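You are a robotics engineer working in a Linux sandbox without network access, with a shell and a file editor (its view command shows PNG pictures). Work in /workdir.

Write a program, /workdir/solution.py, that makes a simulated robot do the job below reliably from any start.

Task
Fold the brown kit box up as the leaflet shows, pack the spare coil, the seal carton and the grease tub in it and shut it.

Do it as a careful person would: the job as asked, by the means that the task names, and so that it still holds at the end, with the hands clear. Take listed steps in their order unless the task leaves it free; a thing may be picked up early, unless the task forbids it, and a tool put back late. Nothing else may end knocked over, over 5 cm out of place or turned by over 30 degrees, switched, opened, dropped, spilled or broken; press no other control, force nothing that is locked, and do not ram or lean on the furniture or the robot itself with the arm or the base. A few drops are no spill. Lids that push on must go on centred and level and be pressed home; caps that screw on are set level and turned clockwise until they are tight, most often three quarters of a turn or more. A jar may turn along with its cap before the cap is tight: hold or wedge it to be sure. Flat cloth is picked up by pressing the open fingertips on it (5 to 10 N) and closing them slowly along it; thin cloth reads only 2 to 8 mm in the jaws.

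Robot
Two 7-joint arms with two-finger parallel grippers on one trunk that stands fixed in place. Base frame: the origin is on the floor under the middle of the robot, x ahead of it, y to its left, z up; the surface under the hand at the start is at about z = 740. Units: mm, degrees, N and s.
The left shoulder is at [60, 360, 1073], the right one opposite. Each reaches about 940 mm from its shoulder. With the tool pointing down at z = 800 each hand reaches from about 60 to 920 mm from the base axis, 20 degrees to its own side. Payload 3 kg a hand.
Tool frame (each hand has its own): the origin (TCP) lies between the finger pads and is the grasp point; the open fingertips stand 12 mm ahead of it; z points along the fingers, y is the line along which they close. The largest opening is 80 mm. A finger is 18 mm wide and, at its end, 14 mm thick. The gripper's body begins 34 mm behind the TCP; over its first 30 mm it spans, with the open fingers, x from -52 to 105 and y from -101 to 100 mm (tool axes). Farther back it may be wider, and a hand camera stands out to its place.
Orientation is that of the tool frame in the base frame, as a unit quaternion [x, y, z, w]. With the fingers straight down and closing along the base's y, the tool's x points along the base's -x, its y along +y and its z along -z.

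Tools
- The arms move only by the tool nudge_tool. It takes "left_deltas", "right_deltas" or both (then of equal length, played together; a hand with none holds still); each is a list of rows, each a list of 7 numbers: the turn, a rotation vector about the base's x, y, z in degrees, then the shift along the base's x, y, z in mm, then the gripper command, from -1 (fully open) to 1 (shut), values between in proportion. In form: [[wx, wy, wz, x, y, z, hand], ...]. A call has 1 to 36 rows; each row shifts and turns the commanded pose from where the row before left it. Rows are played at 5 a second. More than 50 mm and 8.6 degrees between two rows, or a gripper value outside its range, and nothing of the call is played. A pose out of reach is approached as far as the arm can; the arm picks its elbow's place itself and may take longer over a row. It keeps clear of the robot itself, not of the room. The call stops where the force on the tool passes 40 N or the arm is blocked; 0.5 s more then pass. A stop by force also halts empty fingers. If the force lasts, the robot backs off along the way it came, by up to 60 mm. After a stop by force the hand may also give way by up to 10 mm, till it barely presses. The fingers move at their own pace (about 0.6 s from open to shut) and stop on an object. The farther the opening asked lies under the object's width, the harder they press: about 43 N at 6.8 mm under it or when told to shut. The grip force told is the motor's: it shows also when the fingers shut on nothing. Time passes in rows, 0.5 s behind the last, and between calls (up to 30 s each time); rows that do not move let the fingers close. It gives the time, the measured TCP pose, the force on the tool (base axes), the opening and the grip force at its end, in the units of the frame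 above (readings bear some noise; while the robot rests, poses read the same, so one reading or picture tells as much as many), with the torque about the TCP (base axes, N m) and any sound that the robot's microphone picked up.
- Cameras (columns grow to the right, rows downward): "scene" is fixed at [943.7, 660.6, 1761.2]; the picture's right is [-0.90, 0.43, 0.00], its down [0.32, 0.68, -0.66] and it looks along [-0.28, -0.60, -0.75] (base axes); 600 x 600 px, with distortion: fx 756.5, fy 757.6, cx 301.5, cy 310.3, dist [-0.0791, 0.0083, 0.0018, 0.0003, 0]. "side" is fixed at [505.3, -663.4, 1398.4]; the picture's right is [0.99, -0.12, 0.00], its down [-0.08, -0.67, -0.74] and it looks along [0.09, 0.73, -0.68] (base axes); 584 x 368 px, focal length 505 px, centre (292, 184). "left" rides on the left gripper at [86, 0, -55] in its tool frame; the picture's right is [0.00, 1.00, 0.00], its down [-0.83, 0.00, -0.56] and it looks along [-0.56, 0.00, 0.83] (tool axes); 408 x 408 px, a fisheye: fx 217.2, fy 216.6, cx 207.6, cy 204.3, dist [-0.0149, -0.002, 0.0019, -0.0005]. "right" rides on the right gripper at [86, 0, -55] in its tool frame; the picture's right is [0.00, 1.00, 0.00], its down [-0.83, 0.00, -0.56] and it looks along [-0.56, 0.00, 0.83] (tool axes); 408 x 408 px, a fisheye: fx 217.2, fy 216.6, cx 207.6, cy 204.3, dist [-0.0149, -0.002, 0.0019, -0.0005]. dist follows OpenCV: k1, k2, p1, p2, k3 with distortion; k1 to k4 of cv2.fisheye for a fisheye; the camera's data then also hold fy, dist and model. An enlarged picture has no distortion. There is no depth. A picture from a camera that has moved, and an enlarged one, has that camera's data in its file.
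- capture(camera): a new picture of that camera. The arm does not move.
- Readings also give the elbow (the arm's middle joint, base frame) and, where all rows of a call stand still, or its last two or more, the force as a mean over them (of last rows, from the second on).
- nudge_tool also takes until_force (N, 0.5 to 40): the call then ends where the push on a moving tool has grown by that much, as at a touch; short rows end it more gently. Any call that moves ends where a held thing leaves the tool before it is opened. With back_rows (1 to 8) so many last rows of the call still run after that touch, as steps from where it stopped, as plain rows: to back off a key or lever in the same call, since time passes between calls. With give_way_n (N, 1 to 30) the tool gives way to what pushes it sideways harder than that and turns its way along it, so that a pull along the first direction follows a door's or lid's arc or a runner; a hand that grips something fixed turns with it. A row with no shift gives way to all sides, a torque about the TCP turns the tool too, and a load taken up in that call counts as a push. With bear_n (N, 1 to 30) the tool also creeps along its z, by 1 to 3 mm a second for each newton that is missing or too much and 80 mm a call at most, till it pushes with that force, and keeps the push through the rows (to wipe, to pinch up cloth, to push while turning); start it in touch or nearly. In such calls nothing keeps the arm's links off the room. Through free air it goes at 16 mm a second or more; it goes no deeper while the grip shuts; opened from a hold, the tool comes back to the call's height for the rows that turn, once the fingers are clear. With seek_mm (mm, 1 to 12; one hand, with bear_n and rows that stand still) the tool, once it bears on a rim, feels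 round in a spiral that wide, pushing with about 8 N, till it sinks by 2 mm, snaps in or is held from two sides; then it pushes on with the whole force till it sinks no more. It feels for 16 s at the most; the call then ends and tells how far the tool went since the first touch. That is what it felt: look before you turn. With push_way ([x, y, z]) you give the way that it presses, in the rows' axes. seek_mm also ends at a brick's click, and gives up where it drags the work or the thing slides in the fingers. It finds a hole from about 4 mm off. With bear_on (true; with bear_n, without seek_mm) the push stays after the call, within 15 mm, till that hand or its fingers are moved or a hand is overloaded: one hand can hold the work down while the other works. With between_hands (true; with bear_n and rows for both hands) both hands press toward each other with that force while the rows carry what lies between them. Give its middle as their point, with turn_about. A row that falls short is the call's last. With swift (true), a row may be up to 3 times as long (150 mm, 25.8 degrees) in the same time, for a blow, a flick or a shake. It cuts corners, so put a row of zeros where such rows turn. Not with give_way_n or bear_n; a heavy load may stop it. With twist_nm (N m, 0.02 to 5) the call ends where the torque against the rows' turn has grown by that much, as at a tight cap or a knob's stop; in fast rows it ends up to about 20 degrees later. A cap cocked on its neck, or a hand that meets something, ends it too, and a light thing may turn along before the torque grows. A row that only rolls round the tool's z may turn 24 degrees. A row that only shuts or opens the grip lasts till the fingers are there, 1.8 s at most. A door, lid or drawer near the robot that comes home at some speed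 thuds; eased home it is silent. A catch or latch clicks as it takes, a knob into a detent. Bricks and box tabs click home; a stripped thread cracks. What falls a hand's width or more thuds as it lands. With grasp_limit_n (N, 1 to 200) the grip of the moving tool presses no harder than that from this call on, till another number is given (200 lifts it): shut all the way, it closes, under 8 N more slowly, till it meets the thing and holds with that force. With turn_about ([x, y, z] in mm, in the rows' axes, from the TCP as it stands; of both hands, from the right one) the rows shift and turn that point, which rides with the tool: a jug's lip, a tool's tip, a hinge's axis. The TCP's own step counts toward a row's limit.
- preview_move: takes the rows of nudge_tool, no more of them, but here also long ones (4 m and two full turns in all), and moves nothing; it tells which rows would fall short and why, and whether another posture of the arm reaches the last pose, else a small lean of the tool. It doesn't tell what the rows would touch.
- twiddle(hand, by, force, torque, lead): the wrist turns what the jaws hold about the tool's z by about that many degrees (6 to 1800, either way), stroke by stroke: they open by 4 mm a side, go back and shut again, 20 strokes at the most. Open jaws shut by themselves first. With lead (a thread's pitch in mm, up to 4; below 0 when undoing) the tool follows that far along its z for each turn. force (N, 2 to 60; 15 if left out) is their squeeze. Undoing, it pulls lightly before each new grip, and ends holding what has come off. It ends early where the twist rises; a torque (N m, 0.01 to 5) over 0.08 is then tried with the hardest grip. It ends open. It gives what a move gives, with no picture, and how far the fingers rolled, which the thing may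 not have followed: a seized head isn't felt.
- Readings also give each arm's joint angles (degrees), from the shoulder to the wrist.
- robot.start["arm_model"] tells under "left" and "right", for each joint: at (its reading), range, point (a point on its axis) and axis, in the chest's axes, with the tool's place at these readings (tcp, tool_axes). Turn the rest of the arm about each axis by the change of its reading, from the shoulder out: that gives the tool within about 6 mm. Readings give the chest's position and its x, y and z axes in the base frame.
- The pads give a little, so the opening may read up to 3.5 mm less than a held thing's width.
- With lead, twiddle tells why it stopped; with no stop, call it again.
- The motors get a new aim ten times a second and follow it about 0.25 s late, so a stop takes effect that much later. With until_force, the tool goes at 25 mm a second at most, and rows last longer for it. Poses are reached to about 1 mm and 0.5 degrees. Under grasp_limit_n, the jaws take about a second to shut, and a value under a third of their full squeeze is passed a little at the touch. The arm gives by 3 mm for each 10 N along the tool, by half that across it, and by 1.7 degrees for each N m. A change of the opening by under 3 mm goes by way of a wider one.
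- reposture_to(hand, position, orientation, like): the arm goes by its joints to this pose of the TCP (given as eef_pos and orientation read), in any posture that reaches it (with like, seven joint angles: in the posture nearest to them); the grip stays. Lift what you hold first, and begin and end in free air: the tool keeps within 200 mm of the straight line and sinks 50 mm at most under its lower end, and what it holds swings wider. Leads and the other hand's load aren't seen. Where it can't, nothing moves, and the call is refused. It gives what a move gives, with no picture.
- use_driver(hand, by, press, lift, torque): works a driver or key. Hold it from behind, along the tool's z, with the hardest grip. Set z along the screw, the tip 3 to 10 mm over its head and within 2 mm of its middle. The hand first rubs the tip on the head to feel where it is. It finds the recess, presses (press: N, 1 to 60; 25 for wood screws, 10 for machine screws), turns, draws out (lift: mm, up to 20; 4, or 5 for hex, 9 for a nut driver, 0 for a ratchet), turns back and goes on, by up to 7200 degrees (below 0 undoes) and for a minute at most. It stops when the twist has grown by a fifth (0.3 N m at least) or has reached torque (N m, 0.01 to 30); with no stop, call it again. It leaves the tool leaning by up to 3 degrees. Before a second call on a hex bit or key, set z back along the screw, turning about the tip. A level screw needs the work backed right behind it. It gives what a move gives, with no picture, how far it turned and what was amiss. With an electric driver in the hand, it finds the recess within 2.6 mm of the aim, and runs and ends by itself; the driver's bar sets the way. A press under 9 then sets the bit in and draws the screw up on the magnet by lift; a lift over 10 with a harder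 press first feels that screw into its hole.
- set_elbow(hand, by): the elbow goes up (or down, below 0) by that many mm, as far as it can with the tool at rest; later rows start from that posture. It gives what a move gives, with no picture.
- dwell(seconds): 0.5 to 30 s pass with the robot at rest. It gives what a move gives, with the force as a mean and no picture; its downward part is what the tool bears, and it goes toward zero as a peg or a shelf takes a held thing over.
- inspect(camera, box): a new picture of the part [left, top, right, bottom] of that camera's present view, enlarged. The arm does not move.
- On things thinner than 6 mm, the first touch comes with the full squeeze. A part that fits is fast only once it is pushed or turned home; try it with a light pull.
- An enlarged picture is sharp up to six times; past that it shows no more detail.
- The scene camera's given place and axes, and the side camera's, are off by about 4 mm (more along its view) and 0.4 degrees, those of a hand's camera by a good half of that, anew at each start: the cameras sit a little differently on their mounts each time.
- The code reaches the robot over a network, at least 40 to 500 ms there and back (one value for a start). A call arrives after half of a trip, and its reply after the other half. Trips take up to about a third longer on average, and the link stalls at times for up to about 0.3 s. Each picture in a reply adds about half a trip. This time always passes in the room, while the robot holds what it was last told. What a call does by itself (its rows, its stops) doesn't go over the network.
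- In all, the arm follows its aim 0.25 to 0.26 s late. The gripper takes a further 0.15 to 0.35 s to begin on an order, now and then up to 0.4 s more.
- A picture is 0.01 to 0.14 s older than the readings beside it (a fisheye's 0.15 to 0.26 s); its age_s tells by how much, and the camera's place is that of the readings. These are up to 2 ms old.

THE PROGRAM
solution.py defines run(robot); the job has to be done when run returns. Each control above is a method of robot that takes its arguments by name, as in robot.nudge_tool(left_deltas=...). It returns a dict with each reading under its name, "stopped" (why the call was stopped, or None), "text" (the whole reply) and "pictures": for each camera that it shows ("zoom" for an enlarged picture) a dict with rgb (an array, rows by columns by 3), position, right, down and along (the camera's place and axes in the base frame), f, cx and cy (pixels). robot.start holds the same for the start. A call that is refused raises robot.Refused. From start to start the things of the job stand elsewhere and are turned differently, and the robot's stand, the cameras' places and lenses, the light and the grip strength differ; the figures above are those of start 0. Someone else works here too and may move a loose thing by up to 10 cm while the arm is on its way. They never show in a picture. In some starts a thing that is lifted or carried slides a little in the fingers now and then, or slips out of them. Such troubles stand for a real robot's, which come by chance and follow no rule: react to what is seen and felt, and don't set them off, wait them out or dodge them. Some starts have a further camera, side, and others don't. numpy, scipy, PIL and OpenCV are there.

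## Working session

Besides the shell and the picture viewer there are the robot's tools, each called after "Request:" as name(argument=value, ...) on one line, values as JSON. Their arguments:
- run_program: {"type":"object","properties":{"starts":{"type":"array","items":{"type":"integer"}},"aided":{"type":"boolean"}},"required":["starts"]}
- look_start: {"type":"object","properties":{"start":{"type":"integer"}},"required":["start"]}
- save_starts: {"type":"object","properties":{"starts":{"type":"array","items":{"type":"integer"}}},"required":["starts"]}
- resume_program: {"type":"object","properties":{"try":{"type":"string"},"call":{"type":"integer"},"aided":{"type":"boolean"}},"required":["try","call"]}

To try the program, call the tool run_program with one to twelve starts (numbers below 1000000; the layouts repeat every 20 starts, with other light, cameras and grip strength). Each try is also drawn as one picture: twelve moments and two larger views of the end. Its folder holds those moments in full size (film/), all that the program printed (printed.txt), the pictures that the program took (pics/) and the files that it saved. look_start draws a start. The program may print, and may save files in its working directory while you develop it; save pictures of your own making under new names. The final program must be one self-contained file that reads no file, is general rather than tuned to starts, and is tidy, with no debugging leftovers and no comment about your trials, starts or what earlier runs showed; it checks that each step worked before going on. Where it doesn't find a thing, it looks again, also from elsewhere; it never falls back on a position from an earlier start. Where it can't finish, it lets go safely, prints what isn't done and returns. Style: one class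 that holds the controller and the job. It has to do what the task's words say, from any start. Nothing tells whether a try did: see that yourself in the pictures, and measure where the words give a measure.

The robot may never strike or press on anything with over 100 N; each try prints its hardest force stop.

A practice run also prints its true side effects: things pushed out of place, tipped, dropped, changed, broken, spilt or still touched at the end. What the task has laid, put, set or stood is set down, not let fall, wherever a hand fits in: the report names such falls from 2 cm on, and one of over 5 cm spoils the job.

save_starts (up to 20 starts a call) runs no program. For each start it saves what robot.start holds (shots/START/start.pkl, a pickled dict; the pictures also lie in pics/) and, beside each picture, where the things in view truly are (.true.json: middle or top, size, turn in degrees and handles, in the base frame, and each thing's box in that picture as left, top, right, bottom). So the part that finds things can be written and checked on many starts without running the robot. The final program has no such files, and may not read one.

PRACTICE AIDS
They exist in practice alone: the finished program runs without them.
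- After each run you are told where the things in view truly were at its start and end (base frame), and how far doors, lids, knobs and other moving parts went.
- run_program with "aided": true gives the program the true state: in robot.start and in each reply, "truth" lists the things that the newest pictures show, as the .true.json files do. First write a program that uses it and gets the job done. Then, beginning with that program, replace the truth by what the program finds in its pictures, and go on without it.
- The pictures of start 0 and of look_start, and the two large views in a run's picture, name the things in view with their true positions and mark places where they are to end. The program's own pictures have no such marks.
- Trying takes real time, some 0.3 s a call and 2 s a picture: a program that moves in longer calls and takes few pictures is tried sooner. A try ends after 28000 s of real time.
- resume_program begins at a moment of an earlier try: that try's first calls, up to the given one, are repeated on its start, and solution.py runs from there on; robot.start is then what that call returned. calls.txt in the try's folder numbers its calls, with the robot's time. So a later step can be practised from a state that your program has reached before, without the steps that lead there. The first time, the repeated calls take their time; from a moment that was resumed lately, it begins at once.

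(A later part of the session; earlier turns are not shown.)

```bash
cd /workdir; wc -l src/*.py; cat dev/build.sh; cat src/d_job.py
```

```text
   90 src/a_head.py
  103 src/a_model.py
  259 src/b_motion.py
  288 src/c_vision.py
  657 src/d_job.py
 1397 total
#!/bin/bash
# usage: build.sh [dev files...] ; final program when none are given
cd /workdir; cat src/*.py > solution.py
[ $# -gt 0 ] && cat dev/trace.py "$@" >> solution.py
python3 -m py_compile solution.py
    # ---------------------------------------------------------------- the job, step by step

    def workplace(self, stage):
        """Where the box's floor is to lie: near the table's edge, but clear of the trunk."""
        from_edge, from_robot = {'folding': (140, 430), 'rearing': (-25, 385), 'reared': (20, 335),
                                 'packing': (95, 430)}[stage]
        return np.array([max(from_robot, self.limits['near'] + from_edge), min(0, self.limits['left'] - 260)])

    def lies_at(self, place, slack=1):
        return (abs(np.r_[self.origin[:2] - place, self.yaw]) < slack * np.array((10, 18, 5))).all()

    def drag_blank(self):
        """One stroke of both hands that slides the blank to its workplace and turns it there."""
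        start, goal = self.origin, np.r_[self.workplace('folding'), TABLE_Z]
        twist = np.clip(1.3 * self.turn_left(), -50, 50)
        height = dict.fromkeys(HANDS, 12)

        def on_blank(hand, part, turned):
            way = 90 * SIDE[hand] + turned * twist
            spot = start + part * (goal - start) + 95 * level(way) + height[hand] * Z
            return self.local(standing(spot, posture(way, 10, way), 12))

        self.travel({hand: on_blank(hand, -.05, -.5) for hand in HANDS})
        self.move({hand: self.shifted(hand, -8 * Z) for hand in HANDS}, step=2, still=2)
        self.bear(HANDS, 5.5)
        for hand in HANDS:
            height[hand] += self.shifted(hand)[0][2] - on_blank(hand, 0, 0)[0][2]
        self.move({hand: on_blank(hand, 1.06, -.5) for hand in HANDS}, step=5)
        self.move({hand: [on_blank(hand, 1.06, turned) for turned in np.linspace(-.4, .5, 10)] for hand in HANDS},
                  step=2.7)
        self.move({hand: [self.shifted(hand, k * Z) for k in (2, 4, 8, 30)] for hand in HANDS})
        self.set_frame(goal, self.yaw + .75 * twist)

    def lift_edge(self, hand, hinge, way, length, angle, rotation, hold, force):
        """Presses a finger against the edge of a flat panel and takes the edge up by friction."""
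        out = level(way)
        face = foremost(rotation, -out)

        def beside(gap, height):
            return pose(hinge + (length + gap) * out + height * Z, rotation, 0, face)

        def edge(at):
            return (length * cos(at) + HALF * sin(at)) * out + length * sin(at) * Z

        self.travel({hand: beside(6, 14)})
        self.go(hand, beside(4, 5), step=2, still=1)
        self.skim(hand)
        hold()
        self.creep(hand, -out, force, 12)
        marks = [0, *range(6, angle - 1, 8), angle]
        for start, end in zip(marks, marks[1:]):
            ease = out * np.clip((self.force(hand) @ out - force) * .12, -.6, .6)
            self.go(hand, [self.shifted(hand, edge(at) - edge(start) + ease)
                           for at in np.linspace(start, end, 4)[1:]], step=5, still=2)
            force *= .9
        self.go(hand, self.shifted(hand, (length * (1 - cos(angle)) + 9) * out), step=5)

    def overfold(self, hand, hinge, way, length, angle, rotation):
        """Pushes a raised panel upright and far beyond, as it springs back by some two fifths."""
        out = level(way)
        face = foremost(rotation, -out)

        def at(reach, height):
            return pose(hinge + reach * out + height * Z, rotation, 0, face)

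        def behind(fold):
            return at((length - 9) * cos(fold) + HALF * sin(fold),
                      HALF + (length - 9) * sin(fold) - HALF * cos(fold))

        self.travel({hand: at(length + 10, 8)})
        self.go(hand, [at(HALF + length * cos(fold), max(4, length * sin(fold) - 9))
                       for fold in range(25, 91, 5)], step=4)
        self.go(hand, [behind(fold) for fold in np.linspace(95, angle, 14)], step=4, still=2)
        self.wait(5)
        self.go(hand, [behind(fold) for fold in np.linspace(angle - 5, 70, 9)] + [at(28, length - 7)], step=8)

    def next_push(self, panel, goal, first):
        """The angle to push a panel to: farther than last time if it has sprung back short of its goal."""
        if panel in self.pushes and self.fold[panel] > .6 * goal:
            self.pushes[panel] += 1.5 * (goal - self.fold[panel])
        return min(self.pushes.setdefault(panel, first), 172)

    def crease(self, hand, panel, hinge, way, length, goal, lifter, pusher, hold, force=14):
        """Folds a short panel up so that it rests near the goal angle."""
        hinge = np.r_[hinge, 0]
        if self.fold[panel] < 12:
            self.expect(panel, 22)
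            self.lift_edge(hand, hinge, way, length, 50, lifter, hold, force)
        else:
            hold()
        self.look(hand)
        if self.fold[panel] < 12:
            return
        push = self.next_push(panel, goal, goal / .59 + 5)
        self.expect(panel, goal)
        self.overfold(hand, hinge, way, length, push, pusher)

    def fold_side(self, hand):
        side = SIDE[hand]
        self.crease(hand, hand + ' side', (0, 81.5 * side), 90 * side, 43.5, 91,
                    posture(180), posture(90 * side, 8, 90 * side),
                    lambda: self.hold_down(OTHER[hand], (0, -45 * side), posture(-90 * side, 10, -90 * side), 50))
        for end in ENDS:
            self.expect(f'{hand} {end} ear', -30 * (self.fold[hand + ' side'] > 60))

    def fold_ear(self, hand, end):
        """Swings an ear in across the floor. The finger rises as it goes, to keep the ear off the floor."""
        side, sign = SIDE[hand], ENDS[end]
        panel, rotation = f'{hand} {end} ear', posture(90 - 90 * sign)

        def behind(fold):
            along = sign * cos(fold) * U - side * sin(fold) * V
            normal = sign * sin(fold) * U + side * cos(fold) * V
            hinge = np.array([66 * sign, 82.7 * side, np.interp(fold, (45, 105, 135), (22, 36, 32))])
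            corner = np.array(foremost(rotation, -normal))
            return pose(hinge + 32 * along + HALF * normal, rotation, 0, corner)

        if end == 'front':
            self.hold_down(OTHER[hand], (155 + 15 * side, -35 * side), posture(0, 15, -45 * side), 50, 20)
        else:
            self.hold_down(OTHER[hand], (-115, 0), posture(180), 78, 20)
        self.look(hand)
        self.travel({hand: behind(-70)})
        push = self.next_push(panel, 85, EAR_PUSH[end])
        self.expect(panel, 40)
        self.go(hand, [behind(fold) for fold in range(-60, 71, 10)], step=7)
        if self.go(hand, [behind(fold) for fold in np.linspace(75, push, 16)], step=4, until_force=8):
            self.wait(3)
            self.expect(panel, 85)
            self.go(hand, [behind(fold) for fold in range(140, 60, -10)], step=7)
        else:
            self.go(hand, behind(40), step=7)

    def square_sides(self):
        """Presses both sides upright, which brings the ears down for the front wall to roll over."""
        def beside(gap):
            rotations = {hand: posture(90 * SIDE[hand], 8, 90 * SIDE[hand]) for hand in HANDS}
            return {hand: pose((0, SIDE[hand] * (81.5 + HALF + gap), 30), rotation, 0,
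                               foremost(rotation, -SIDE[hand] * V)) for hand, rotation in rotations.items()}

        self.travel(beside(20))
        self.move(beside(4), step=4)
        self.move(beside(-2), step=1, still=5)
        self.move(beside(15), step=4)

    def front_height(self):
        """How high the far edge of the front wall's inner half stands."""
        bends = np.cumsum([self.fold[panel] for panel in FRONT])
        return sin(bends) @ (43.5, 6.1, 44.4)

    def raise_front(self):
        """Breaks the crease of the front wall, so that the wall's far edge stays off the table."""
        hinge, length, rotation = np.array([-69, -52, 0]), 94, posture(-90, 10, -90)
        face = foremost(rotation, U)

        def hold():
            self.hold_down('left', (15, 42), posture(90, 10, 90), 50)

        def at(reach, height):
            return pose(hinge - reach * U + height * Z, rotation, 0, face)

        flat = self.front_height() < 8
        for panel in FRONT:
            self.expect(panel, 10 * (panel != 'inner wall'))
        if flat:
            self.lift_edge('right', hinge, 180, length, 38, rotation, hold, 7)
        else:
            hold()
        self.travel({'right': at(length + 8, 10)}, 40)
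        self.go('right', at(length + 4, 5.5), step=1.5, still=1)
        self.skim('right')
        self.creep('right', U, 5, 14, .25)
        self.go('right', [at(length * cos(fold) - 1, max(1.5, length * sin(fold) - 16))
                          for fold in range(15, 61, 5)], step=3, still=2)
        self.go('right', self.shifted('right', -55 * U), step=6)

    def roll_front(self):
        """Stands the front wall up and rolls its inner half over the ears, between the open fingers."""
        def outside(fold, gap=0):
            opening = np.interp(fold, (55, 70), (0, 34))
            rotation = posture(90, np.interp(fold, (20, 50), (0, 15)), 180)
            reach = np.interp(fold, (30, 65), (68, 75.4)) + 94 * cos(fold) + gap
            return pose((-reach, 42, max(5, 94 * sin(fold) - 18)), rotation, opening,
                        foremost(rotation, U, 13 + opening / 2))

        def rolling(fold):
            lean = min(15, (150 - fold) / 3)
            rotation, outer = posture(90, lean, 180), 13 * (fold < 90 - lean)
            crease = -69 * U + 44.9 * Z + 6.1 * steep(90 - min(fold, 80))
            point = crease + (25 - fold / 25 + outer) * steep(90 - fold) + HALF * steep(180 - fold)
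            return pose(point + 42 * V, rotation, 34, foremost(rotation, U, 17 + outer))

        self.travel({'left': outside(15, 12)})
        self.go('left', [outside(fold) for fold in range(15, 76, 5)], step=3)
        self.go('left', [rolling(fold) for fold in range(0, 151, 10)], step=3, still=2)

    def reroll_front(self):
        """Rolls a front wall that is creased already. The hand leans, so that its outer finger
        holds the wall upright while the inner one comes down on the wall's inner half."""
        def shut(u, z):
            return pose((u, 42, z), posture(90, 15, 180), 0, foremost(posture(90, 15, 180), U))

        def astride(u, z, lean=35):
            rotation = posture(90, lean, 180)
            return pose((u, 42, z), rotation, 44, foremost(rotation, -U, 22))

        self.travel({'left': shut(-172, 10)}, 130)
        self.go('left', [shut(-140, 10), shut(-112, 18), shut(-95, 29), shut(-72, 34)], step=3, still=10)
        self.go('left', [shut(-125, 40), astride(-165, 32)], step=8, swing=3, still=3)
        self.go('left', [astride(-100, 30), astride(-71, 37)], step=3)
        self.go('left', [astride(-71, 23 + .4 * lean, lean) for lean in range(30, 9, -5)], step=3, still=2)

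    def squeeze_front(self):
        """Squeezes the rolled wall shut, and afresh if the jaws stop short."""
        for _ in range(3):
            self.go('left', pose((-64, 42, 10), posture(90), 34), step=1, still=2)
            self.grip('left', 20)
            self.grip('left', 0, 15, grasp_limit_n=200)
            if self.width('left') < 10.5:
                break
        self.pinch('left', 6, 10.5)

    def lock_front(self):
        """Rolls the front wall over the ears, squeezes it shut and presses its tabs into the floor."""
        roll = self.reroll_front if sum(self.fold[panel] for panel in FRONT) > 55 else self.roll_front
        self.clicks = 0
        self.square_sides()
        self.hold_down('right', (160, -20), posture(0, 15, 0), 78)
        self.look('left')
        for panel in (*FRONT, 'left front ear', 'right front ear'):
            self.expect(panel, 90)
        roll()
        self.go('left', pose((-64, 42, 18), posture(90), 34), step=2, still=2)
        try:
            self.rise('right')
            self.park('right')
            self.squeeze_front()
        except InterruptedError:
            self.grip('left', 80)       # else the wall springs open against the fingers and hangs on them
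            raise
        self.press_front()

    def press_front(self):
        """Pushes the rolled wall down, first in the left hand and then at its other end, till both tabs click."""
        if self.where('left')[2] > 100:
            self.seize_front_wall()
        self.grip('left', 0, 3, grasp_limit_n=20)
        for _ in range(9):
            missing = 36 - self.force('left')[2]
            if missing < 3 or self.clicks > 1:
                break
            self.go('left', self.shifted('left', -min(2.5, .25 * missing) * Z), step=.5, still=2)
        self.go('left', self.shifted('left', 2 * Z), step=.5, still=2, grasp_limit_n=9)
        rotation = posture(-90, 12, -90)
        self.travel({'right': standing(np.array([-65, -120, 70]), rotation)})
        self.go('right', standing(np.array([-65, -58, 54]), rotation), step=8)
        self.creep('right', -Z, 30, 20, .3)
        self.go('right', [self.shifted('right', shift) for shift in (4 * Z, 16 * Z, 24 * Z - 60 * V)], step=10)
        self.park('right')

    def wall_grip(self, opening, tilt, height=13):
        """The left hand astride the front wall of a tray that is reared by `tilt`."""
        return reared(pose((-66, 42, height), posture(90), opening), tilt)

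    def seize_front_wall(self):
        tilt = self.fold['floor']
        self.park('right')
        self.travel({'left': self.wall_grip(44, tilt, 80)}, 190)
        self.go('left', self.wall_grip(44, tilt), step=8, still=1)
        self.pinch('left', 6, 11.5)
        self.unsure |= {'floor', 'back wall'}
        return tilt

    def slide_tray(self, stage, tilt):
        """Takes the tray that the left hand holds to a workplace, and sets it straight."""
        self.set_frame(self.workplace(stage), 0)
        self.go('left', self.wall_grip(0, tilt), step=6, swing=2, still=2)

    def fold_back_wall(self):
        """Tips the tray upright over the back wall. It then rests half reared, with the lid flat."""
        first = self.seize_front_wall()
        self.slide_tray('rearing', first)
        self.fold.update({'floor': 38, 'back wall': 0})
        self.go('left', [self.wall_grip(0, tilt) for tilt in np.linspace(first, 86, 25)[1:]], still=2)
        self.wait(6)
        self.go('left', [self.wall_grip(0, tilt) for tilt in range(84, 43, -4)], still=2)
        self.slide_tray('reared', 43)
        self.grip('left', 40)
        self.go('left', self.wall_grip(40, 43, 75), step=10)
        self.rise('left', 210)

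    def fold_wing(self, hand):
        side = SIDE[hand]
        self.crease(hand, hand + ' wing', (198, 77.5 * side), 90 * side, 34.5, WING,
                    posture(0), posture(90 * side, 10, 90 * side),
                    lambda: self.hold_down(OTHER[hand], (200, -54 * side), posture(-90 * side, 18, -90 * side), 40))
< truncated lines 309-370 >
...g)
            middle, yaw = self.locate(hand, thing)
            _, camera, span, opening, tips = self.roomiest_grip(thing, yaw)

        def over(height, opening):
            return self.local(pose((*middle, TABLE_Z + height), posture(camera), opening))

        if thing in self.fallen:
            self.travel({hand: over(75, opening)}, 75)
        elif self.sight(hand, thing, over(62, 80)) and np.linalg.norm(self.things[thing] - middle) < 14:
            self.go(hand, over(40, opening), step=8, still=2)
        else:
            raise InterruptedError('the ' + thing + ' has moved')
        self.upsets[thing] += 1
        if not self.go(hand, over(tips, opening), step=5, until_force=8):
            raise InterruptedError('a finger lands on the ' + thing)
        self.pinch(hand, 20, span + 10, 20)
        self.carrier = hand
        self.rise(hand, 48 + tips)
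        return span, tips

    def carry(self, hand, thing, route, height=0):
        for goal in route:
            self.travel({hand: goal}, max(height, goal[0][2]), still=2)
            self.things[thing] = self.measured(hand)[0][:2]
            if self.width(hand) < 20:
                self.carrier = None
                raise InterruptedError('the ' + thing + ' has slipped out')

    def set_down(self, hand, thing, route, tips):
        """Stands a thing at the end of a route, or back where it was if it meets something there."""
        home = self.shifted(hand)
        self.carry(hand, thing, route)
        if self.touch_down(hand) > tips + 12:
            self.carry(hand, thing, [*route[-2::-1], home], route[-1][0][2] + 8)
            self.touch_down(hand)
        self.let_go(hand)
        self.rise(hand, 110)
        self.upsets[thing] -= 1

    def hand_for(self, thing):
        return 'left' if self.things[thing][1] > self.workplace('folding')[1] else 'right'

    def turn_left(self):
        """How far the blank has still to turn. If it lies the wrong way round, its lid goes by the right."""
        return wrap(-self.yaw - 40) + 40

    def room(self, spots):
        """How far these spots are from where the blank will sweep and the hands will work."""
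        place = self.workplace('folding')
        start, end = self.origin[:2], place
        sweep = ([(start + k * (end - start), self.yaw) for k in np.linspace(0, 1, 12)]
                 + [(end, self.yaw + k * self.turn_left()) for k in np.linspace(0, 1, 30)])
        gaps = [abs(spots[:, 1] - place[1]) - 150]
        for middle, yaw in sweep:
            u, v = turn(Z, -yaw)[:2, :2] @ (spots - middle).T
            gaps.append(np.min([np.hypot(np.maximum(abs(u - mid) - length, 0), np.maximum(abs(v) - width, 0))
                                for mid, length, width in ((56, 219, 80), (50, 172, 125))], axis=0))
        return np.min(gaps, axis=0)

    def in_the_way(self, thing):
        return self.room(self.things[thing][None])[0] < (38 if self.fold['left side'] > 60 else 45)

    def move_aside(self, thing):
        hand, limits = self.hand_for(thing), self.limits
        spots = np.mgrid[limits['near'] + 40:limits['near'] + 400:10,
                         limits['right'] + 35:limits['left'] - 35:5].reshape(2, -1).T
        cost = np.linalg.norm(spots - self.things[thing], axis=1) + 20 * np.maximum(62 - self.room(spots), 0)
        for other in SIZE.keys() - {thing}:
            cost += 20 * np.maximum(110 - np.linalg.norm(spots - self.things[other], axis=1), 0)
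        cost += 20 * np.maximum(SIDE[hand] * (self.workplace('folding')[1] - spots[:, 1]), 0)
        cost += 20 * np.maximum(abs(spots[:, 0] - 500) - 200, 0)
        spot = spots[cost.argmin()]
        _, tips = self.pick_up(hand, thing)
        self.set_down(hand, thing, [self.local(pose((*spot, TABLE_Z + 36 + tips), posture(-90 * SIDE[hand])))], tips)

    def lay_flat(self, thing):
        """Feels how tall a thing stands that was upset. One on its side or end is tipped back beside the box."""
        hand = self.hand_for(thing)
        self.park(OTHER[hand])
        middle, _ = self.locate(hand, thing)
        self.travel({hand: self.local(pose((*middle, TABLE_Z + 75), posture(180)))}, 75)
        height = self.touch_down(hand)
        self.rise(hand, 110)
        if height < 34:
            self.upsets[thing] = 0
            return
        self.fallen[thing] = height
        try:
            _, tips = self.pick_up(hand, thing)
        finally:
            self.fallen.clear()
        side, others = SIDE[hand], np.array([self.in_box(other) for other in SIZE.keys() - {thing}])
        u = max(range(60, -71, -10), key=lambda u: np.linalg.norm(others - (u, 215 * side), axis=1).min())
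        self.set_down(hand, thing, [pose((u, 165 * side, 52 + tips), posture(-90 * side, lean, 90 * side))
                                    for lean in (0, 45)], tips)

    def in_box(self, thing):
        return (self.axes.T @ (np.r_[self.things[thing], 0] - self.origin))[:2]

    def is_packed(self, thing):
        return self.is_locked() and (abs(self.in_box(thing)) < (58, 72)).all()

    def free_place(self, thing):
        """The spot nearest to a thing's place where it and the fingers clear the walls and the other things."""
        spots = np.mgrid[-44:48:2, -50:52:2].reshape(2, -1).T
        needs = np.add(FOOTPRINT[thing], (0, 17))
        gaps = [np.min((62, 80) - abs(spots - (2, 0)) - needs, axis=1)]
        gaps += [np.max(abs(spots - self.in_box(other)) - needs - FOOTPRINT[other], axis=1)
                 for other in SIZE if self.is_packed(other)]
        return spots[np.argmin(np.linalg.norm(spots - PLACE[thing], axis=1) - 10 * np.min(gaps, axis=0).clip(max=4))]

    def pack(self, thing):
        """Carries a thing low to the side of the box, and only just over the wall into it."""
        hand = self.hand_for(thing)
        u, v = self.free_place(thing)
        span, tips = self.pick_up(hand, thing)
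        beside = self.where(hand)[1]
        if thing == CARTON and span < SIZE[thing][0]:
            route = [(u, beside, 36)]
        else:
            route = [(u, beside, 36), (u, 135 * np.sign(beside), 36), (u, v, 52)]
        self.set_down(hand, thing, [pose(point + tips * Z, posture(180)) for point in route], tips)

    def swing_lid(self):
        """The right hand swings the lid over till the flap is near the front wall; the left steadies the tray."""
        slant, creased = posture(180, 35, 180), self.fold['lid'] > 20
        start = self.lid_angle() - 3

        def on_lid(angle):
            if creased:     # pushed near its crease, it takes the back wall along
                wall, reach, lean = np.interp(angle, (start, 150), (self.fold['back wall'], 90)), 35, 45
            else:
                wall, reach = min(angle - self.fold['lid'], 90), np.interp(angle, (75, 120, 155), (108, 90, 38))
                lean = np.interp(angle, (35, 60, 80, 130), (7, 15, 15, 40))
            rotation, normal = posture(0, lean), steep(angle - 90)
            root = 69 * U + HALF * (Z + normal) + 43.5 * steep(wall)
            point = reach * steep(angle) if angle >= 75 or creased else 129 * steep(angle) + 14 * rotation[:, 2]
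            return pose(root + point, rotation, 50, foremost(rotation, -normal, 0))

        def astride(height, opening):
            return pose((-28, 81.5, 25) + height * steep(125), slant, opening)

        def ahead(u, z):
            return pose((u, 0, z), slant, 50, foremost(slant, U, 0))

        position, rotation, opening = on_lid(start)
        self.travel({'left': astride(50, 30), 'right': (position + 16 * U, rotation, opening)},
                    max(165, self.box_height() + 35))
        self.go('left', astride(0, 30), step=6, still=1)
        self.pinch('left', 1, 5)
        self.unsure |= {'back wall', 'lid', 'flap'}
        self.go('right', [on_lid(angle) for angle in np.linspace(start, 120, 30)], step=8, still=2)
        self.grip('left', 22)
        self.go('left', [astride(45, 22), ahead(-100, 75), ahead(-90, 40)], step=12)
        self.go('left', ahead(-71, 38), step=2)
        self.go('right', [on_lid(angle) for angle in range(123, 158, 2)], step=4, still=2)
        self.go('left', [ahead(-100, 42), ahead(-100, 112)], step=8)

    def shut_lid(self):
        """The left hand, a finger on the flap and one on the lid, tucks the flap in; the right backs the wall."""
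        slant, backing = posture(90, 22, 180), posture(0, 40)

        def behind(u, z):
            return pose((u, 0, z), backing, 50, foremost(backing, -U, 0))

        def on_flap(lid, flap, gap=0):
            point = (69 * U + 44.9 * Z + 128 * steep(lid) + 16 * steep(lid + flap)
                     + (HALF + gap) * steep(lid + flap - 90))
            return pose(point, slant, 30, (0, -15 - 13 * (lid + flap < 202), 12))

        flap, self.pressed = self.fold['flap'], False
        self.swing_lid()
        self.travel({'left': on_flap(155, flap, 14)}, 135)
        self.go('left', on_flap(155, flap, -1), step=2, still=1)
        self.go('right', [self.shifted('right', 14 * steep(65)), behind(88, 70), behind(80, 38)], step=8)
        self.go('right', behind(70.4, 38), step=2, still=1)
        self.go('left', [on_flap(156, at) for at in np.linspace(flap, 85, 6)], step=1.2)
        for lid, flap in ((158, 105), (161, 112), (165, 112), (168, 106)):
            self.go('left', on_flap(lid, flap), step=1.2, still=1)
        self.go('right', [behind(85, 40), behind(110, 120)], step=8)
        self.go('left', self.shifted('left', (-21, 0, -5)), step=1.5, still=1)
        self.grip('left', 44)
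        self.press_lid()

    def press_lid(self):
        """Presses a lid whose flap is tucked in all the way down, and gives it time to show that it stays."""
        def on_lid(angle):
            return pose(69 * U + 46.3 * Z + 112 * steep(angle), posture(90, 22, 180), 44, (0, 22, 12))

        if self.where('left')[2] > 100:
            self.travel({'left': on_lid(158)}, 135)
        self.unsure |= {'back wall', 'lid'}
        for angle in (172, 175, 177, 179, 181):
            self.go('left', on_lid(angle), step=1, still=2)
            if self.force('left')[2] > 15:
                break
        self.wait(3)
        self.fold.update({'back wall': 88, 'lid': 92, 'flap': 88})
        self.go('left', self.shifted('left', 45 * steep(112)), step=2)
        self.wait(5)
        self.pressed = True

    def box_height(self):
        return folded(self.shape())[:, 0, 2].max() - TABLE_Z

    def lid_angle(self):
        """How far the lid has swung up from the table; it is shut at 180."""
        return self.fold['back wall'] + self.fold['lid']

    def is_flat(self):
        return max(self.fold.values()) < 12

    def is_locked(self):
        return self.fold['front wall'] > 80 and self.fold['wall top'] + self.fold['inner wall'] > 150

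    def to_do(self):
        """The steps that the last look shows as not yet done, in their order: name, tries allowed, action."""
        fold = self.fold
        loose = [thing for thing in SIZE if not self.is_packed(thing)]
        for thing in filter(self.in_the_way, loose):
            if self.tries[name := f'move the {thing} aside'] < 5:
                yield name, 5, partial(self.move_aside, thing)
        if not self.is_locked():
            if self.is_flat() and not any(self.mount[hand].any() for hand in HANDS):
                if not self.lies_at(self.workplace('folding')):
                    yield 'lay the blank straight', 14, self.drag_blank
                yield 'check the cameras', 3, self.calibrate
            for hand in HANDS[::-1]:
                if fold[hand + ' side'] < (88 if max(fold[f'{hand} {end} ear'] for end in ENDS) < 20 else 60):
                    yield f'fold the {hand} side', 8, partial(self.fold_side, hand)
            for hand in HANDS:
                for end in ENDS:
                    if fold[f'{hand} {end} ear'] < EAR_LEAST[end]:
                        yield f'fold the {hand} {end} ear', 6, partial(self.fold_ear, hand, end)
            if self.front_height() < 18 and fold['front wall'] < 20:
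                yield 'raise the front wall', 8, self.raise_front
            yield 'lock the front wall', 6, self.lock_front
        if self.clicks < 2 and self.tries[name := 'press the front wall home'] < 2:
            yield name, 2, self.press_front
        if len(loose) == len(SIZE) and (min(fold['left wing'], fold['right wing']) < 80 or fold['flap'] < FLAP - 14):
            if fold['floor'] < 22:
                yield 'fold the back wall', 9, self.fold_back_wall
            for hand in HANDS:
                if fold[hand + ' wing'] < 86:
                    yield f'fold the {hand} wing', 8, partial(self.fold_wing, hand)
            yield 'fold the flap', 8, self.fold_flap
        if self.lid_angle() < 162:
            if fold['floor'] > 6 or not self.lies_at(self.workplace('packing'), 1.5):
                yield 'set the tray down', 6, self.lower_tray
            for thing in +self.upsets:
                if self.tries[name := f'lay the {thing} flat'] < 8:
                    yield name, 8, partial(self.lay_flat, thing)
            for thing in loose:
                yield f'pack the {thing}', 8, partial(self.pack, thing)
            yield 'shut the lid', 5, self.shut_lid
        if self.lid_angle() < 174 or not self.pressed:
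            yield 'press the lid home', 3, self.press_lid

    def attempt(self, action):
        """Does a step, frees the hands whether it went through or not, and looks at what has come of it."""
        try:
            action()
            for hand in self.by_load():
                self.release(hand, 110)
        except InterruptedError:
            self.recover()
        for _ in range(3):
            try:
                self.look()
                break
            except InterruptedError:
                self.recover()
        else:
            raise RuntimeError('the hands cannot get to where they see the box')
        for hand in HANDS:
            if self.elbow_aside(hand) > 35:
                self.reset_arm(hand)

    def run(self):
        name = 'find the box and its contents'
        try:
            self.survey()
            while step := next(self.to_do(), None):
                name, allowed, action = step
                if self.tries[name] == allowed:
                    raise RuntimeError(f'{allowed} tries have failed')
                self.attempt(action)
                self.tries[name] += 1
        except (RuntimeError, InterruptedError, self.robot.Refused) as trouble:
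            self.recover()
            print(f'The job is not done. Could not {name}, nor do what follows it: {trouble}.')
        else:
            print('The box is folded, packed and shut.')
            if self.clicks < 2:
                print('The tabs of its front wall were not both heard to click home.')


def run(robot):
    KitBoxJob(robot).run()
```

```bash
cd /workdir; sed -n 300,385p src/d_job.py; cat src/a_head.py
```

```text
                    lambda: self.hold_down('left', (190, 45), posture(90, 18, 90), 30, 28), 17)

    def lower_tray(self):
        """Sets the tray back on its floor, wholly on the table."""
        tilt = self.seize_front_wall()
        self.slide_tray('packing', tilt)
        self.fold.update({'floor': 0, 'back wall': self.fold['back wall'] + tilt})
        self.go('left', [self.wall_grip(0, at) for at in np.linspace(tilt, 0, 14)[1:]], still=2)
        self.grip('left', 34)

    def surroundings(self, thing):
        """Points of the box, of the other things and of what may stand beyond the line, from a thing's foot."""
        foot = np.r_[self.things[thing], TABLE_Z]
        others = [np.r_[self.things[other], TABLE_Z + 27] + 28 * level(way)
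                  for other in SIZE.keys() - {thing} for way in range(0, 360, 30)]
        beyond = [(foot[0] + x, self.limits['left'] + 50, TABLE_Z + 60) for x in range(-120, 121, 10)]
        return np.r_[folded(self.shape())[:, 0], others, beyond] - foot

    def roomiest_grip(self, thing, yaw):
        """The gap around the best grip, and its camera direction, span, opening and tip height."""
        length, breadth, _ = SIZE[thing]
        grips = {CARTON: [(yaw + 90, length), (yaw, breadth)], COIL: [(yaw, breadth), (yaw + 90, length)],
                 TUB: [(camera, breadth) for camera in (180, 90, 135, 225)]}[CARTON if thing in self.fallen else thing]
        heights = [self.fallen[thing] - 25] if thing in self.fallen else (8, 17)
        points = self.surroundings(thing)

        def gap(grip):
            across, along, height = abs(points @ turn(Z, grip[0])).T
            fingers = np.maximum(along - grip[2] / 2 - 14, across - 10)[height > grip[3]]
            body = np.maximum(along - 101, across - 52)[height > grip[3] + 44]
            return min(3, *fingers, *body)

        best = max([(180 + wrap(camera, 180), span, min(80, span + spare), tips)
                    for tips in heights for camera, span in grips for spare in (28, 14)], key=gap)
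        return gap(best), *best

    def draw_clear(self, hand, thing):
        """Presses on a thing that stands too close to others for a grip, and draws it away from them."""
        points = self.surroundings(thing)
        points = points[points[:, 2] > 8, :2]
        x, y = -np.linalg.norm(points, axis=1) ** -4 @ points
        way, start = np.degrees(np.arctan2(y, x)), self.things[thing]
        end = np.clip(start + 50 * level(way)[:2], np.add((self.limits['near'], self.limits['right']), 30),
                      (np.inf, self.limits['left'] - 15))
        self.travel({hand: self.local(standing(np.r_[start, TABLE_Z + 75],
                                               posture(180 + wrap(way, 180), 12, way)))}, 150)
        self.touch_down(hand)
        self.creep(hand, -Z, 5, 8, .3)
        self.go(hand, self.shifted(hand, np.r_[end - start, 0] @ self.axes), step=4, still=2)
        self.rise(hand, 130)
        self.things[thing] = end

    def pick_up(self, hand, thing):
        """Grips a thing and lifts it a little; tells its span there, and how high it is held."""
        self.park(OTHER[hand])
        middle, yaw = self.locate(hand, thing)
        gap, camera, span, opening, tips = self.roomiest_grip(thing, yaw)
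        if gap < 1.5:
            self.draw_clear(hand, thing)
            middle, yaw = self.locate(hand, thing)
            _, camera, span, opening, tips = self.roomiest_grip(thing, yaw)

        def over(height, opening):
            return self.local(pose((*middle, TABLE_Z + height), posture(camera), opening))

        if thing in self.fallen:
            self.travel({hand: over(75, opening)}, 75)
        elif self.sight(hand, thing, over(62, 80)) and np.linalg.norm(self.things[thing] - middle) < 14:
            self.go(hand, over(40, opening), step=8, still=2)
        else:
            raise InterruptedError('the ' + thing + ' has moved')
        self.upsets[thing] += 1
        if not self.go(hand, over(tips, opening), step=5, until_force=8):
            raise InterruptedError('a finger lands on the ' + thing)
        self.pinch(hand, 20, span + 10, 20)
        self.carrier = hand
        self.rise(hand, 48 + tips)
        return span, tips

    def carry(self, hand, thing, route, height=0):
        for goal in route:
            self.travel({hand: goal}, max(height, goal[0][2]), still=2)
            self.things[thing] = self.measured(hand)[0][:2]
            if self.width(hand) < 20:
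                self.carrier = None
                raise InterruptedError('the ' + thing + ' has slipped out')
"""Folds the kit box as its leaflet shows, packs the coil, the carton and the tub, and shuts it.

Hand poses are (position, rotation, opening) in the box frame: its origin lies on the table under
the middle of the box's floor, u points to the lid, v to the left and z up. Units: mm, degrees, N.
"""
from collections import Counter
from contextlib import suppress
from functools import partial

import cv2
import numpy as np
from scipy.spatial.transform import Rotation

TABLE_Z = 740.0
HANDS = ('left', 'right')
SIDE = {'left': 1, 'right': -1}
OTHER = {'left': 'right', 'right': 'left'}
U, V, Z = np.eye(3)
DOWN = np.diag([-1.0, 1.0, -1.0])
TIP = (0, 0, 12)            # middle of the fingertips, in the tool frame
HALF = 1.4                  # half the thickness of the card
CARD_WARMTH = .22           # by how much log(red / blue) of the card exceeds that of the table
SHADE_WARMTH = .09          # by how much it grows in shade, as log(green) falls by one
WING, FLAP = 94, 60         # the angles at which wings and flap are to rest before the lid is shut
GRID = np.mgrid[60:1100:4., -600:560:4.].transpose(1, 2, 0)
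COIL, CARTON, TUB = 'spare coil', 'seal carton', 'grease tub'
SIZE = {COIL: (44, 36, 28), CARTON: (60, 40, 26), TUB: (44, 44, 27)}
PLACE = {COIL: (32, 36), CARTON: (-24, 0), TUB: (32, -32)}
FOOTPRINT = {COIL: (26, 18), CARTON: (20, 30), TUB: (22, 22)}     # half extents along u and v when packed
ENDS = {'back': 1, 'front': -1}
EAR_PUSH = {'back': 156, 'front': 150}      # how far an ear is pushed at first
EAR_LEAST = {'back': 80, 'front': 72}       # an ear that rests short of this jams the wall behind it
FRONT = ('front wall', 'wall top', 'inner wall')
HINGED = ('floor', 'back wall', 'lid', 'flap')      # these still swing once the tray is locked


def cos(angle):
    return np.cos(np.radians(angle))


def sin(angle):
    return np.sin(np.radians(angle))


def wrap(angle, period=360):
    return (angle + period / 2) % period - period / 2


def turn(axis, angle):
    return Rotation.from_rotvec(np.radians(angle) * np.asarray(axis, float)).as_matrix()


def level(angle):
    """Unit vector in the table's plane."""
    return cos(angle) * U + sin(angle) * V


def steep(angle):
    """Unit vector that rises by this angle from u."""
    return cos(angle) * U + sin(angle) * Z


def posture(camera, lean=0, way=0):
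    """Fingers down, the camera toward one direction and the hand leaning toward another."""
    return turn(np.cross(Z, level(way)), lean) @ turn(Z, camera + 180) @ DOWN


def pose(point, rotation, opening=0, on=TIP):
    """The pose that puts the tool's point `on` at `point`."""
    return np.asarray(point, float) - rotation @ np.asarray(on, float), rotation, opening


def foremost(rotation, way, width=13):
    """The point of the fingertips that lies farthest along a direction."""
    x, y, _ = np.clip(6 * rotation.T @ way, -1, 1)
    return 9 * x, width * y, 12


def standing(point, rotation, opening=0):
    """The pose whose lowest fingertip corner is at the height of `point`."""
    rise = 9 * abs(rotation[2, 0]) + (opening / 2 + 13) * abs(rotation[2, 1])
    return pose(point + rise * Z, rotation, opening)


def reared(hand_pose, angle):
    """A pose carried along with the tray as it tips up about the crease of the back wall."""
    position, rotation, opening = hand_pose
    hinge, tip = 69 * U + HALF * Z, turn(V, angle)
    return hinge + tip @ (position - hinge), tip @ rotation, opening
```

```bash
cd /workdir; cat src/b_motion.py
```

```text
class KitBoxJob:
    """The controller and the job. A blocked move raises InterruptedError; giving up, RuntimeError."""

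    def __init__(self, robot):
        self.robot = robot
        self.reading = robot.start
        self.clicks = 0
        self.aim = {}
        self.opening = {hand: 80 for hand in HANDS}
        self.things = {}
        self.upsets = Counter()     # how often the handling of each thing has been broken off
        self.fallen = {}            # the height of a thing that stands on its side or end
        self.set_frame((500, 0), 0)
        self.fold = dict.fromkeys(PANELS, 0.0)
        self.unsure = set()
        self.pushes = {}
        self.mount = {hand: np.zeros(6) for hand in HANDS}
        self.table_colour = {}
        self.limits = {}
        self.carrier = None
        self.pressed = False
        self.tries = Counter()
        for hand in HANDS:
            self.take_aim(hand)

    # ---------------------------------------------------------------- moving the hands

    def set_frame(self, middle, yaw):
        """Notes where the box lies, and with it the things that are packed."""
        packed = {thing: self.in_box(thing) for thing in self.things if self.is_packed(thing)}
        self.origin = np.array([middle[0], middle[1], TABLE_Z])
        self.yaw = wrap(yaw)
        self.axes = turn(Z, yaw)
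        self.things.update({thing: self.origin[:2] + self.axes[:2, :2] @ spot for thing, spot in packed.items()})

    def local(self, hand_pose):
        """A pose in the base frame, told in the box frame."""
        position, rotation, opening = hand_pose
        return self.axes.T @ (position - self.origin), self.axes.T @ rotation, opening

    def measured(self, hand):
        return (np.array(self.reading[hand + '_eef_pos']),
                Rotation.from_quat(self.reading[hand + '_orientation']).as_matrix())

    def where(self, hand, on=TIP):
        position, rotation, _ = self.local((*self.measured(hand), 0))
        return position + rotation @ np.asarray(on, float)

    def force(self, hand):
        return self.axes.T @ self.reading[hand + '_force']

    def width(self, hand):
        return self.reading[hand + '_gripper_width']

    def shifted(self, hand, shift=(0, 0, 0), opening=None):
        position, rotation, was = self.local((*self.aim[hand], self.opening[hand]))
        return position + shift, rotation, was if opening is None else opening

    def take_aim(self, hand, trust=1.0):
        """Draws the remembered aim toward the measured pose, allowing for the arm's give."""
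        position, rotation = self.measured(hand)
        load = rotation.T @ self.reading[hand + '_force']
        loaded = np.linalg.norm(load) > 2.5
        if trust == 1:
            self.aim[hand] = position - loaded * rotation @ (load * [.15, .15, .3]), rotation
        elif not loaded:
            old_position, old_rotation = self.aim[hand]
            twist = Rotation.from_matrix(rotation @ old_rotation.T).as_rotvec()
            self.aim[hand] = (old_position + trust * (position - old_position),
                              Rotation.from_rotvec(trust * twist).as_matrix() @ old_rotation)

    def move(self, goals, step=40, swing=8, still=0, **options):
        """Leads each hand through its poses. False tells that a touch ended the move early."""
        goals = {hand: goal if isinstance(goal, list) else [goal] for hand, goal in goals.items()}
        rows = {hand: [] for hand in goals}
        aim = dict(self.aim)
        for k in range(max(map(len, goals.values()))):
            legs, count = {}, 1
            for hand, poses in goals.items():
                position, rotation, self.opening[hand] = poses[min(k, len(poses) - 1)]
                position, rotation = self.origin + self.axes @ position, self.axes @ rotation
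                twist = np.degrees(Rotation.from_matrix(rotation @ aim[hand][1].T).as_rotvec())
                shift = position - aim[hand][0]
                legs[hand], aim[hand] = np.r_[twist, shift], (position, rotation)
                count = max(count, int(np.ceil(max(np.linalg.norm(twist) / swing,
                                                   np.linalg.norm(shift) / step))))
            for hand, leg in legs.items():
                rows[hand] += [[*(leg / count).tolist(), float(1 - self.opening[hand] / 40)]] * count
        for own in rows.values():
            own += [[0] * 6 + own[-1][6:]] * still
        for first in range(0, len(own), 36):
            self.reading = self.robot.nudge_tool(
                **{hand + '_deltas': rows[hand][first:first + 36] for hand in goals}, **options)
            text, stop = self.reading['text'], self.reading['stopped'] or ''
            self.clicks += sum(line.count('click') for line in text.splitlines() if 'heard' in line)
            if stop or 'out of reach' in text:
                for hand in goals:
                    self.take_aim(hand)
                if 'as was asked' in stop or 'held thing' in stop:
                    return False
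                raise InterruptedError(stop or 'out of reach')
        for hand in goals:
            self.aim[hand] = aim[hand]
            lengths = [length for length in np.linalg.norm(np.array(rows[hand])[:, 3:6], axis=1) if length]
            slack = 7 + .35 * np.linalg.norm(self.force(hand)) + .15 * sum(lengths[-1:])
            if np.linalg.norm(aim[hand][0] - self.measured(hand)[0]) > slack:
                self.take_aim(hand)
                raise InterruptedError('a hand falls short')
            if lengths:
                self.take_aim(hand, .6 if len(lengths) > 1 and max(lengths[-3:]) < 2.6 else .2)
        return True

    def go(self, hand, poses, **options):
        return self.move({hand: poses}, **options)

    def grip(self, hand, opening, still=4, **options):
        return self.go(hand, self.shifted(hand, opening=opening), still=still, **options)

    def wait(self, seconds):
        self.reading = self.robot.dwell(seconds=seconds)

    def wrist(self, hand, rotation):
        """Splits a rotation into a lean and a yaw that lies within the wrist's range."""
        rotation = self.axes @ rotation
        axis = np.cross(Z, -rotation[:, 2])
        size = np.linalg.norm(axis)
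        lean = axis / (size + 1e-12) * np.arctan2(size, -rotation[2, 2])
        x, y, _ = Rotation.from_rotvec(-lean).apply(rotation[:, 0])
        middle = -57 * SIDE[hand]
        return lean, middle + wrap(np.degrees(np.arctan2(y, x)) + 180 - middle)

    def route(self, hand, goal, height):
        """Poses that lead up to a height and across, to above the goal."""
        start = self.shifted(hand)
        (lean0, yaw0), (lean1, yaw1) = self.wrist(hand, start[1]), self.wrist(hand, goal[1])
        first, last = (np.r_[end[0][:2], max(height, end[0][2])] for end in (start, goal))
        poses = [(first, *start[1:])] if start[0][2] < height - 1 else []
        count = 1 + int(max(abs(yaw1 - yaw0) / 7.5, np.linalg.norm(last - first) / 42,
                            np.degrees(np.linalg.norm(lean1 - lean0)) / 3))
        for k in np.linspace(0, 1, count + 1)[1:]:
            lean = Rotation.from_rotvec(lean0 + k * (lean1 - lean0)).as_matrix()
            rotation = self.axes.T @ lean @ turn(Z, yaw0 + k * (yaw1 - yaw0)) @ DOWN
            poses.append((first + k * (last - first), rotation, goal[2]))
        return poses

    def travel(self, goals, height=110, **options):
        """Goes across at a height, and down to the goal only when the fingers are at their opening."""
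        self.move({hand: self.route(hand, goal, height) for hand, goal in goals.items()},
                  step=45, swing=8.5, **options)
        for hand, (_, _, opening) in goals.items():
            if hand != self.carrier and abs(self.width(hand) - opening) > 3:
                self.grip(hand, opening, 6, grasp_limit_n=200)
        if any(position[2] < height for position, _, _ in goals.values()):
            self.move(goals, step=25, **options)

    def rise(self, hand, height=100):
        """Lifts a hand straight up, gently at first."""
        rest = max(18, height - self.shifted(hand)[0][2])
        self.go(hand, [self.shifted(hand, k * Z) for k in (2, 4, 7, 11, 18, rest)])

    def park(self, *hands):
        self.travel({hand: self.local(pose((450, 330 * SIDE[hand], TABLE_Z + 210),
                                           posture(90 * SIDE[hand]), 80)) for hand in hands}, 190)

    def creep(self, hand, way, force, most, gain=.16):
        """Pushes in small steps till the force is there; tells whether it came."""
        self.grip(hand, None, 1)
        while most > 0:
            felt = -self.force(hand) @ way
            if felt > .88 * force:
                return True
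            step = np.clip((force - felt) * gain, .3, 2)
            self.go(hand, self.shifted(hand, step * way), step=.55, still=2)
            most -= step
        return False

    def skim(self, hand):
        """Brings the fingertips to just above the table, without touching it."""
        for _ in range(6):
            gap = self.where(hand)[2] - 9 * abs(self.measured(hand)[1][2, 0])
            if .8 < gap < 1.5:
                return
            self.go(hand, self.shifted(hand, .85 * (1.15 - gap) * Z), step=.8, still=2)

    def bear(self, hands, force):
        """Lowers hands that stand just above the card till each presses on it with this force."""
        for _ in range(9):
            missing = {hand: force - self.force(hand)[2] for hand in hands}
            if max(map(abs, missing.values())) < 2:
                break
            self.move({hand: self.shifted(hand, -np.clip(.33 * missing[hand], -2, 4) * Z) for hand in hands},
                      step=1.5, still=2)
        if any(self.force(hand)[2] < force / 2 or self.where(hand)[2] > 12 for hand in hands):
            raise InterruptedError('a hand does not rest on the card')

    def hold_down(self, hand, spot, rotation, opening, force=22):
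        """Sets the fingertips on the card and leaves them pressing there."""
        self.travel({hand: standing(np.r_[spot, 12], rotation, opening)}, 100)
        self.go(hand, standing(np.r_[spot, 4], rotation, opening), step=2, still=2)
        self.bear([hand], force)

    def pinch(self, hand, least, most, force=200):
        """Shuts the fingers on something of a known thickness."""
        self.grip(hand, 0, 5, grasp_limit_n=force)
        for _ in range(10):
            if self.width(hand) < most:
                break
            self.grip(hand, 0, 10)
        if not least < self.width(hand) < most:
            raise InterruptedError('the fingers do not hold what they should')

    def touch_down(self, hand):
        """Lowers a hand till it, or the thing in it, meets something; tells the height of its fingertips."""
        self.go(hand, self.shifted(hand, (-2 - self.where(hand)[2]) * Z), step=3, until_force=3)
        return self.where(hand)[2]

    def let_go(self, hand):
        self.grip(hand, min(80, self.width(hand) + 10))
        self.carrier = None

    def release(self, hand, height):
        """Lets go and lifts the hand if it is low."""
        if hand == self.carrier:
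            self.touch_down(hand)
            self.let_go(hand)
        if self.opening[hand] == 0 and self.width(hand) > 1.5:
            self.grip(hand, min(80, self.width(hand) + 20))
            self.go(hand, self.shifted(hand, -50 * self.shifted(hand)[1][:, 2]), step=8)
        if self.shifted(hand)[0][2] < height - 3:
            self.rise(hand, height)

    def by_load(self):
        return sorted(HANDS, key=lambda hand: self.force(hand)[2])

    def elbow_aside(self, hand):
        """How far the elbow has strayed from the upright plane through shoulder and wrist."""
        shoulder = np.add(self.robot.start['chest position'], self.robot.start['arm_model'][hand]['point'][0])
        position, rotation = self.measured(hand)
        normal = np.cross(position - 200 * rotation[:, 2] - shoulder, Z)
        return abs((self.reading[hand + '_elbow'] - shoulder) @ normal) / np.linalg.norm(normal)

    def reset_arm(self, hand):
        with suppress(self.robot.Refused):
            self.reading = self.robot.reposture_to(
                hand=hand, position=[480, 280 * SIDE[hand], TABLE_Z + 260], orientation=[0, 1, 0, 0],
                like=self.robot.start[hand + '_joint angles'])
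        self.take_aim(hand)

    def recover(self):
        """After a blocked move: frees the hands and brings the arms back to their first posture."""
        for height in (110, 110, 200, 200):
            for hand in self.by_load():
                with suppress(InterruptedError):
                    self.release(hand, height)
        for hand in HANDS:
            if self.where(hand)[2] > 90:
                self.reset_arm(hand)
```

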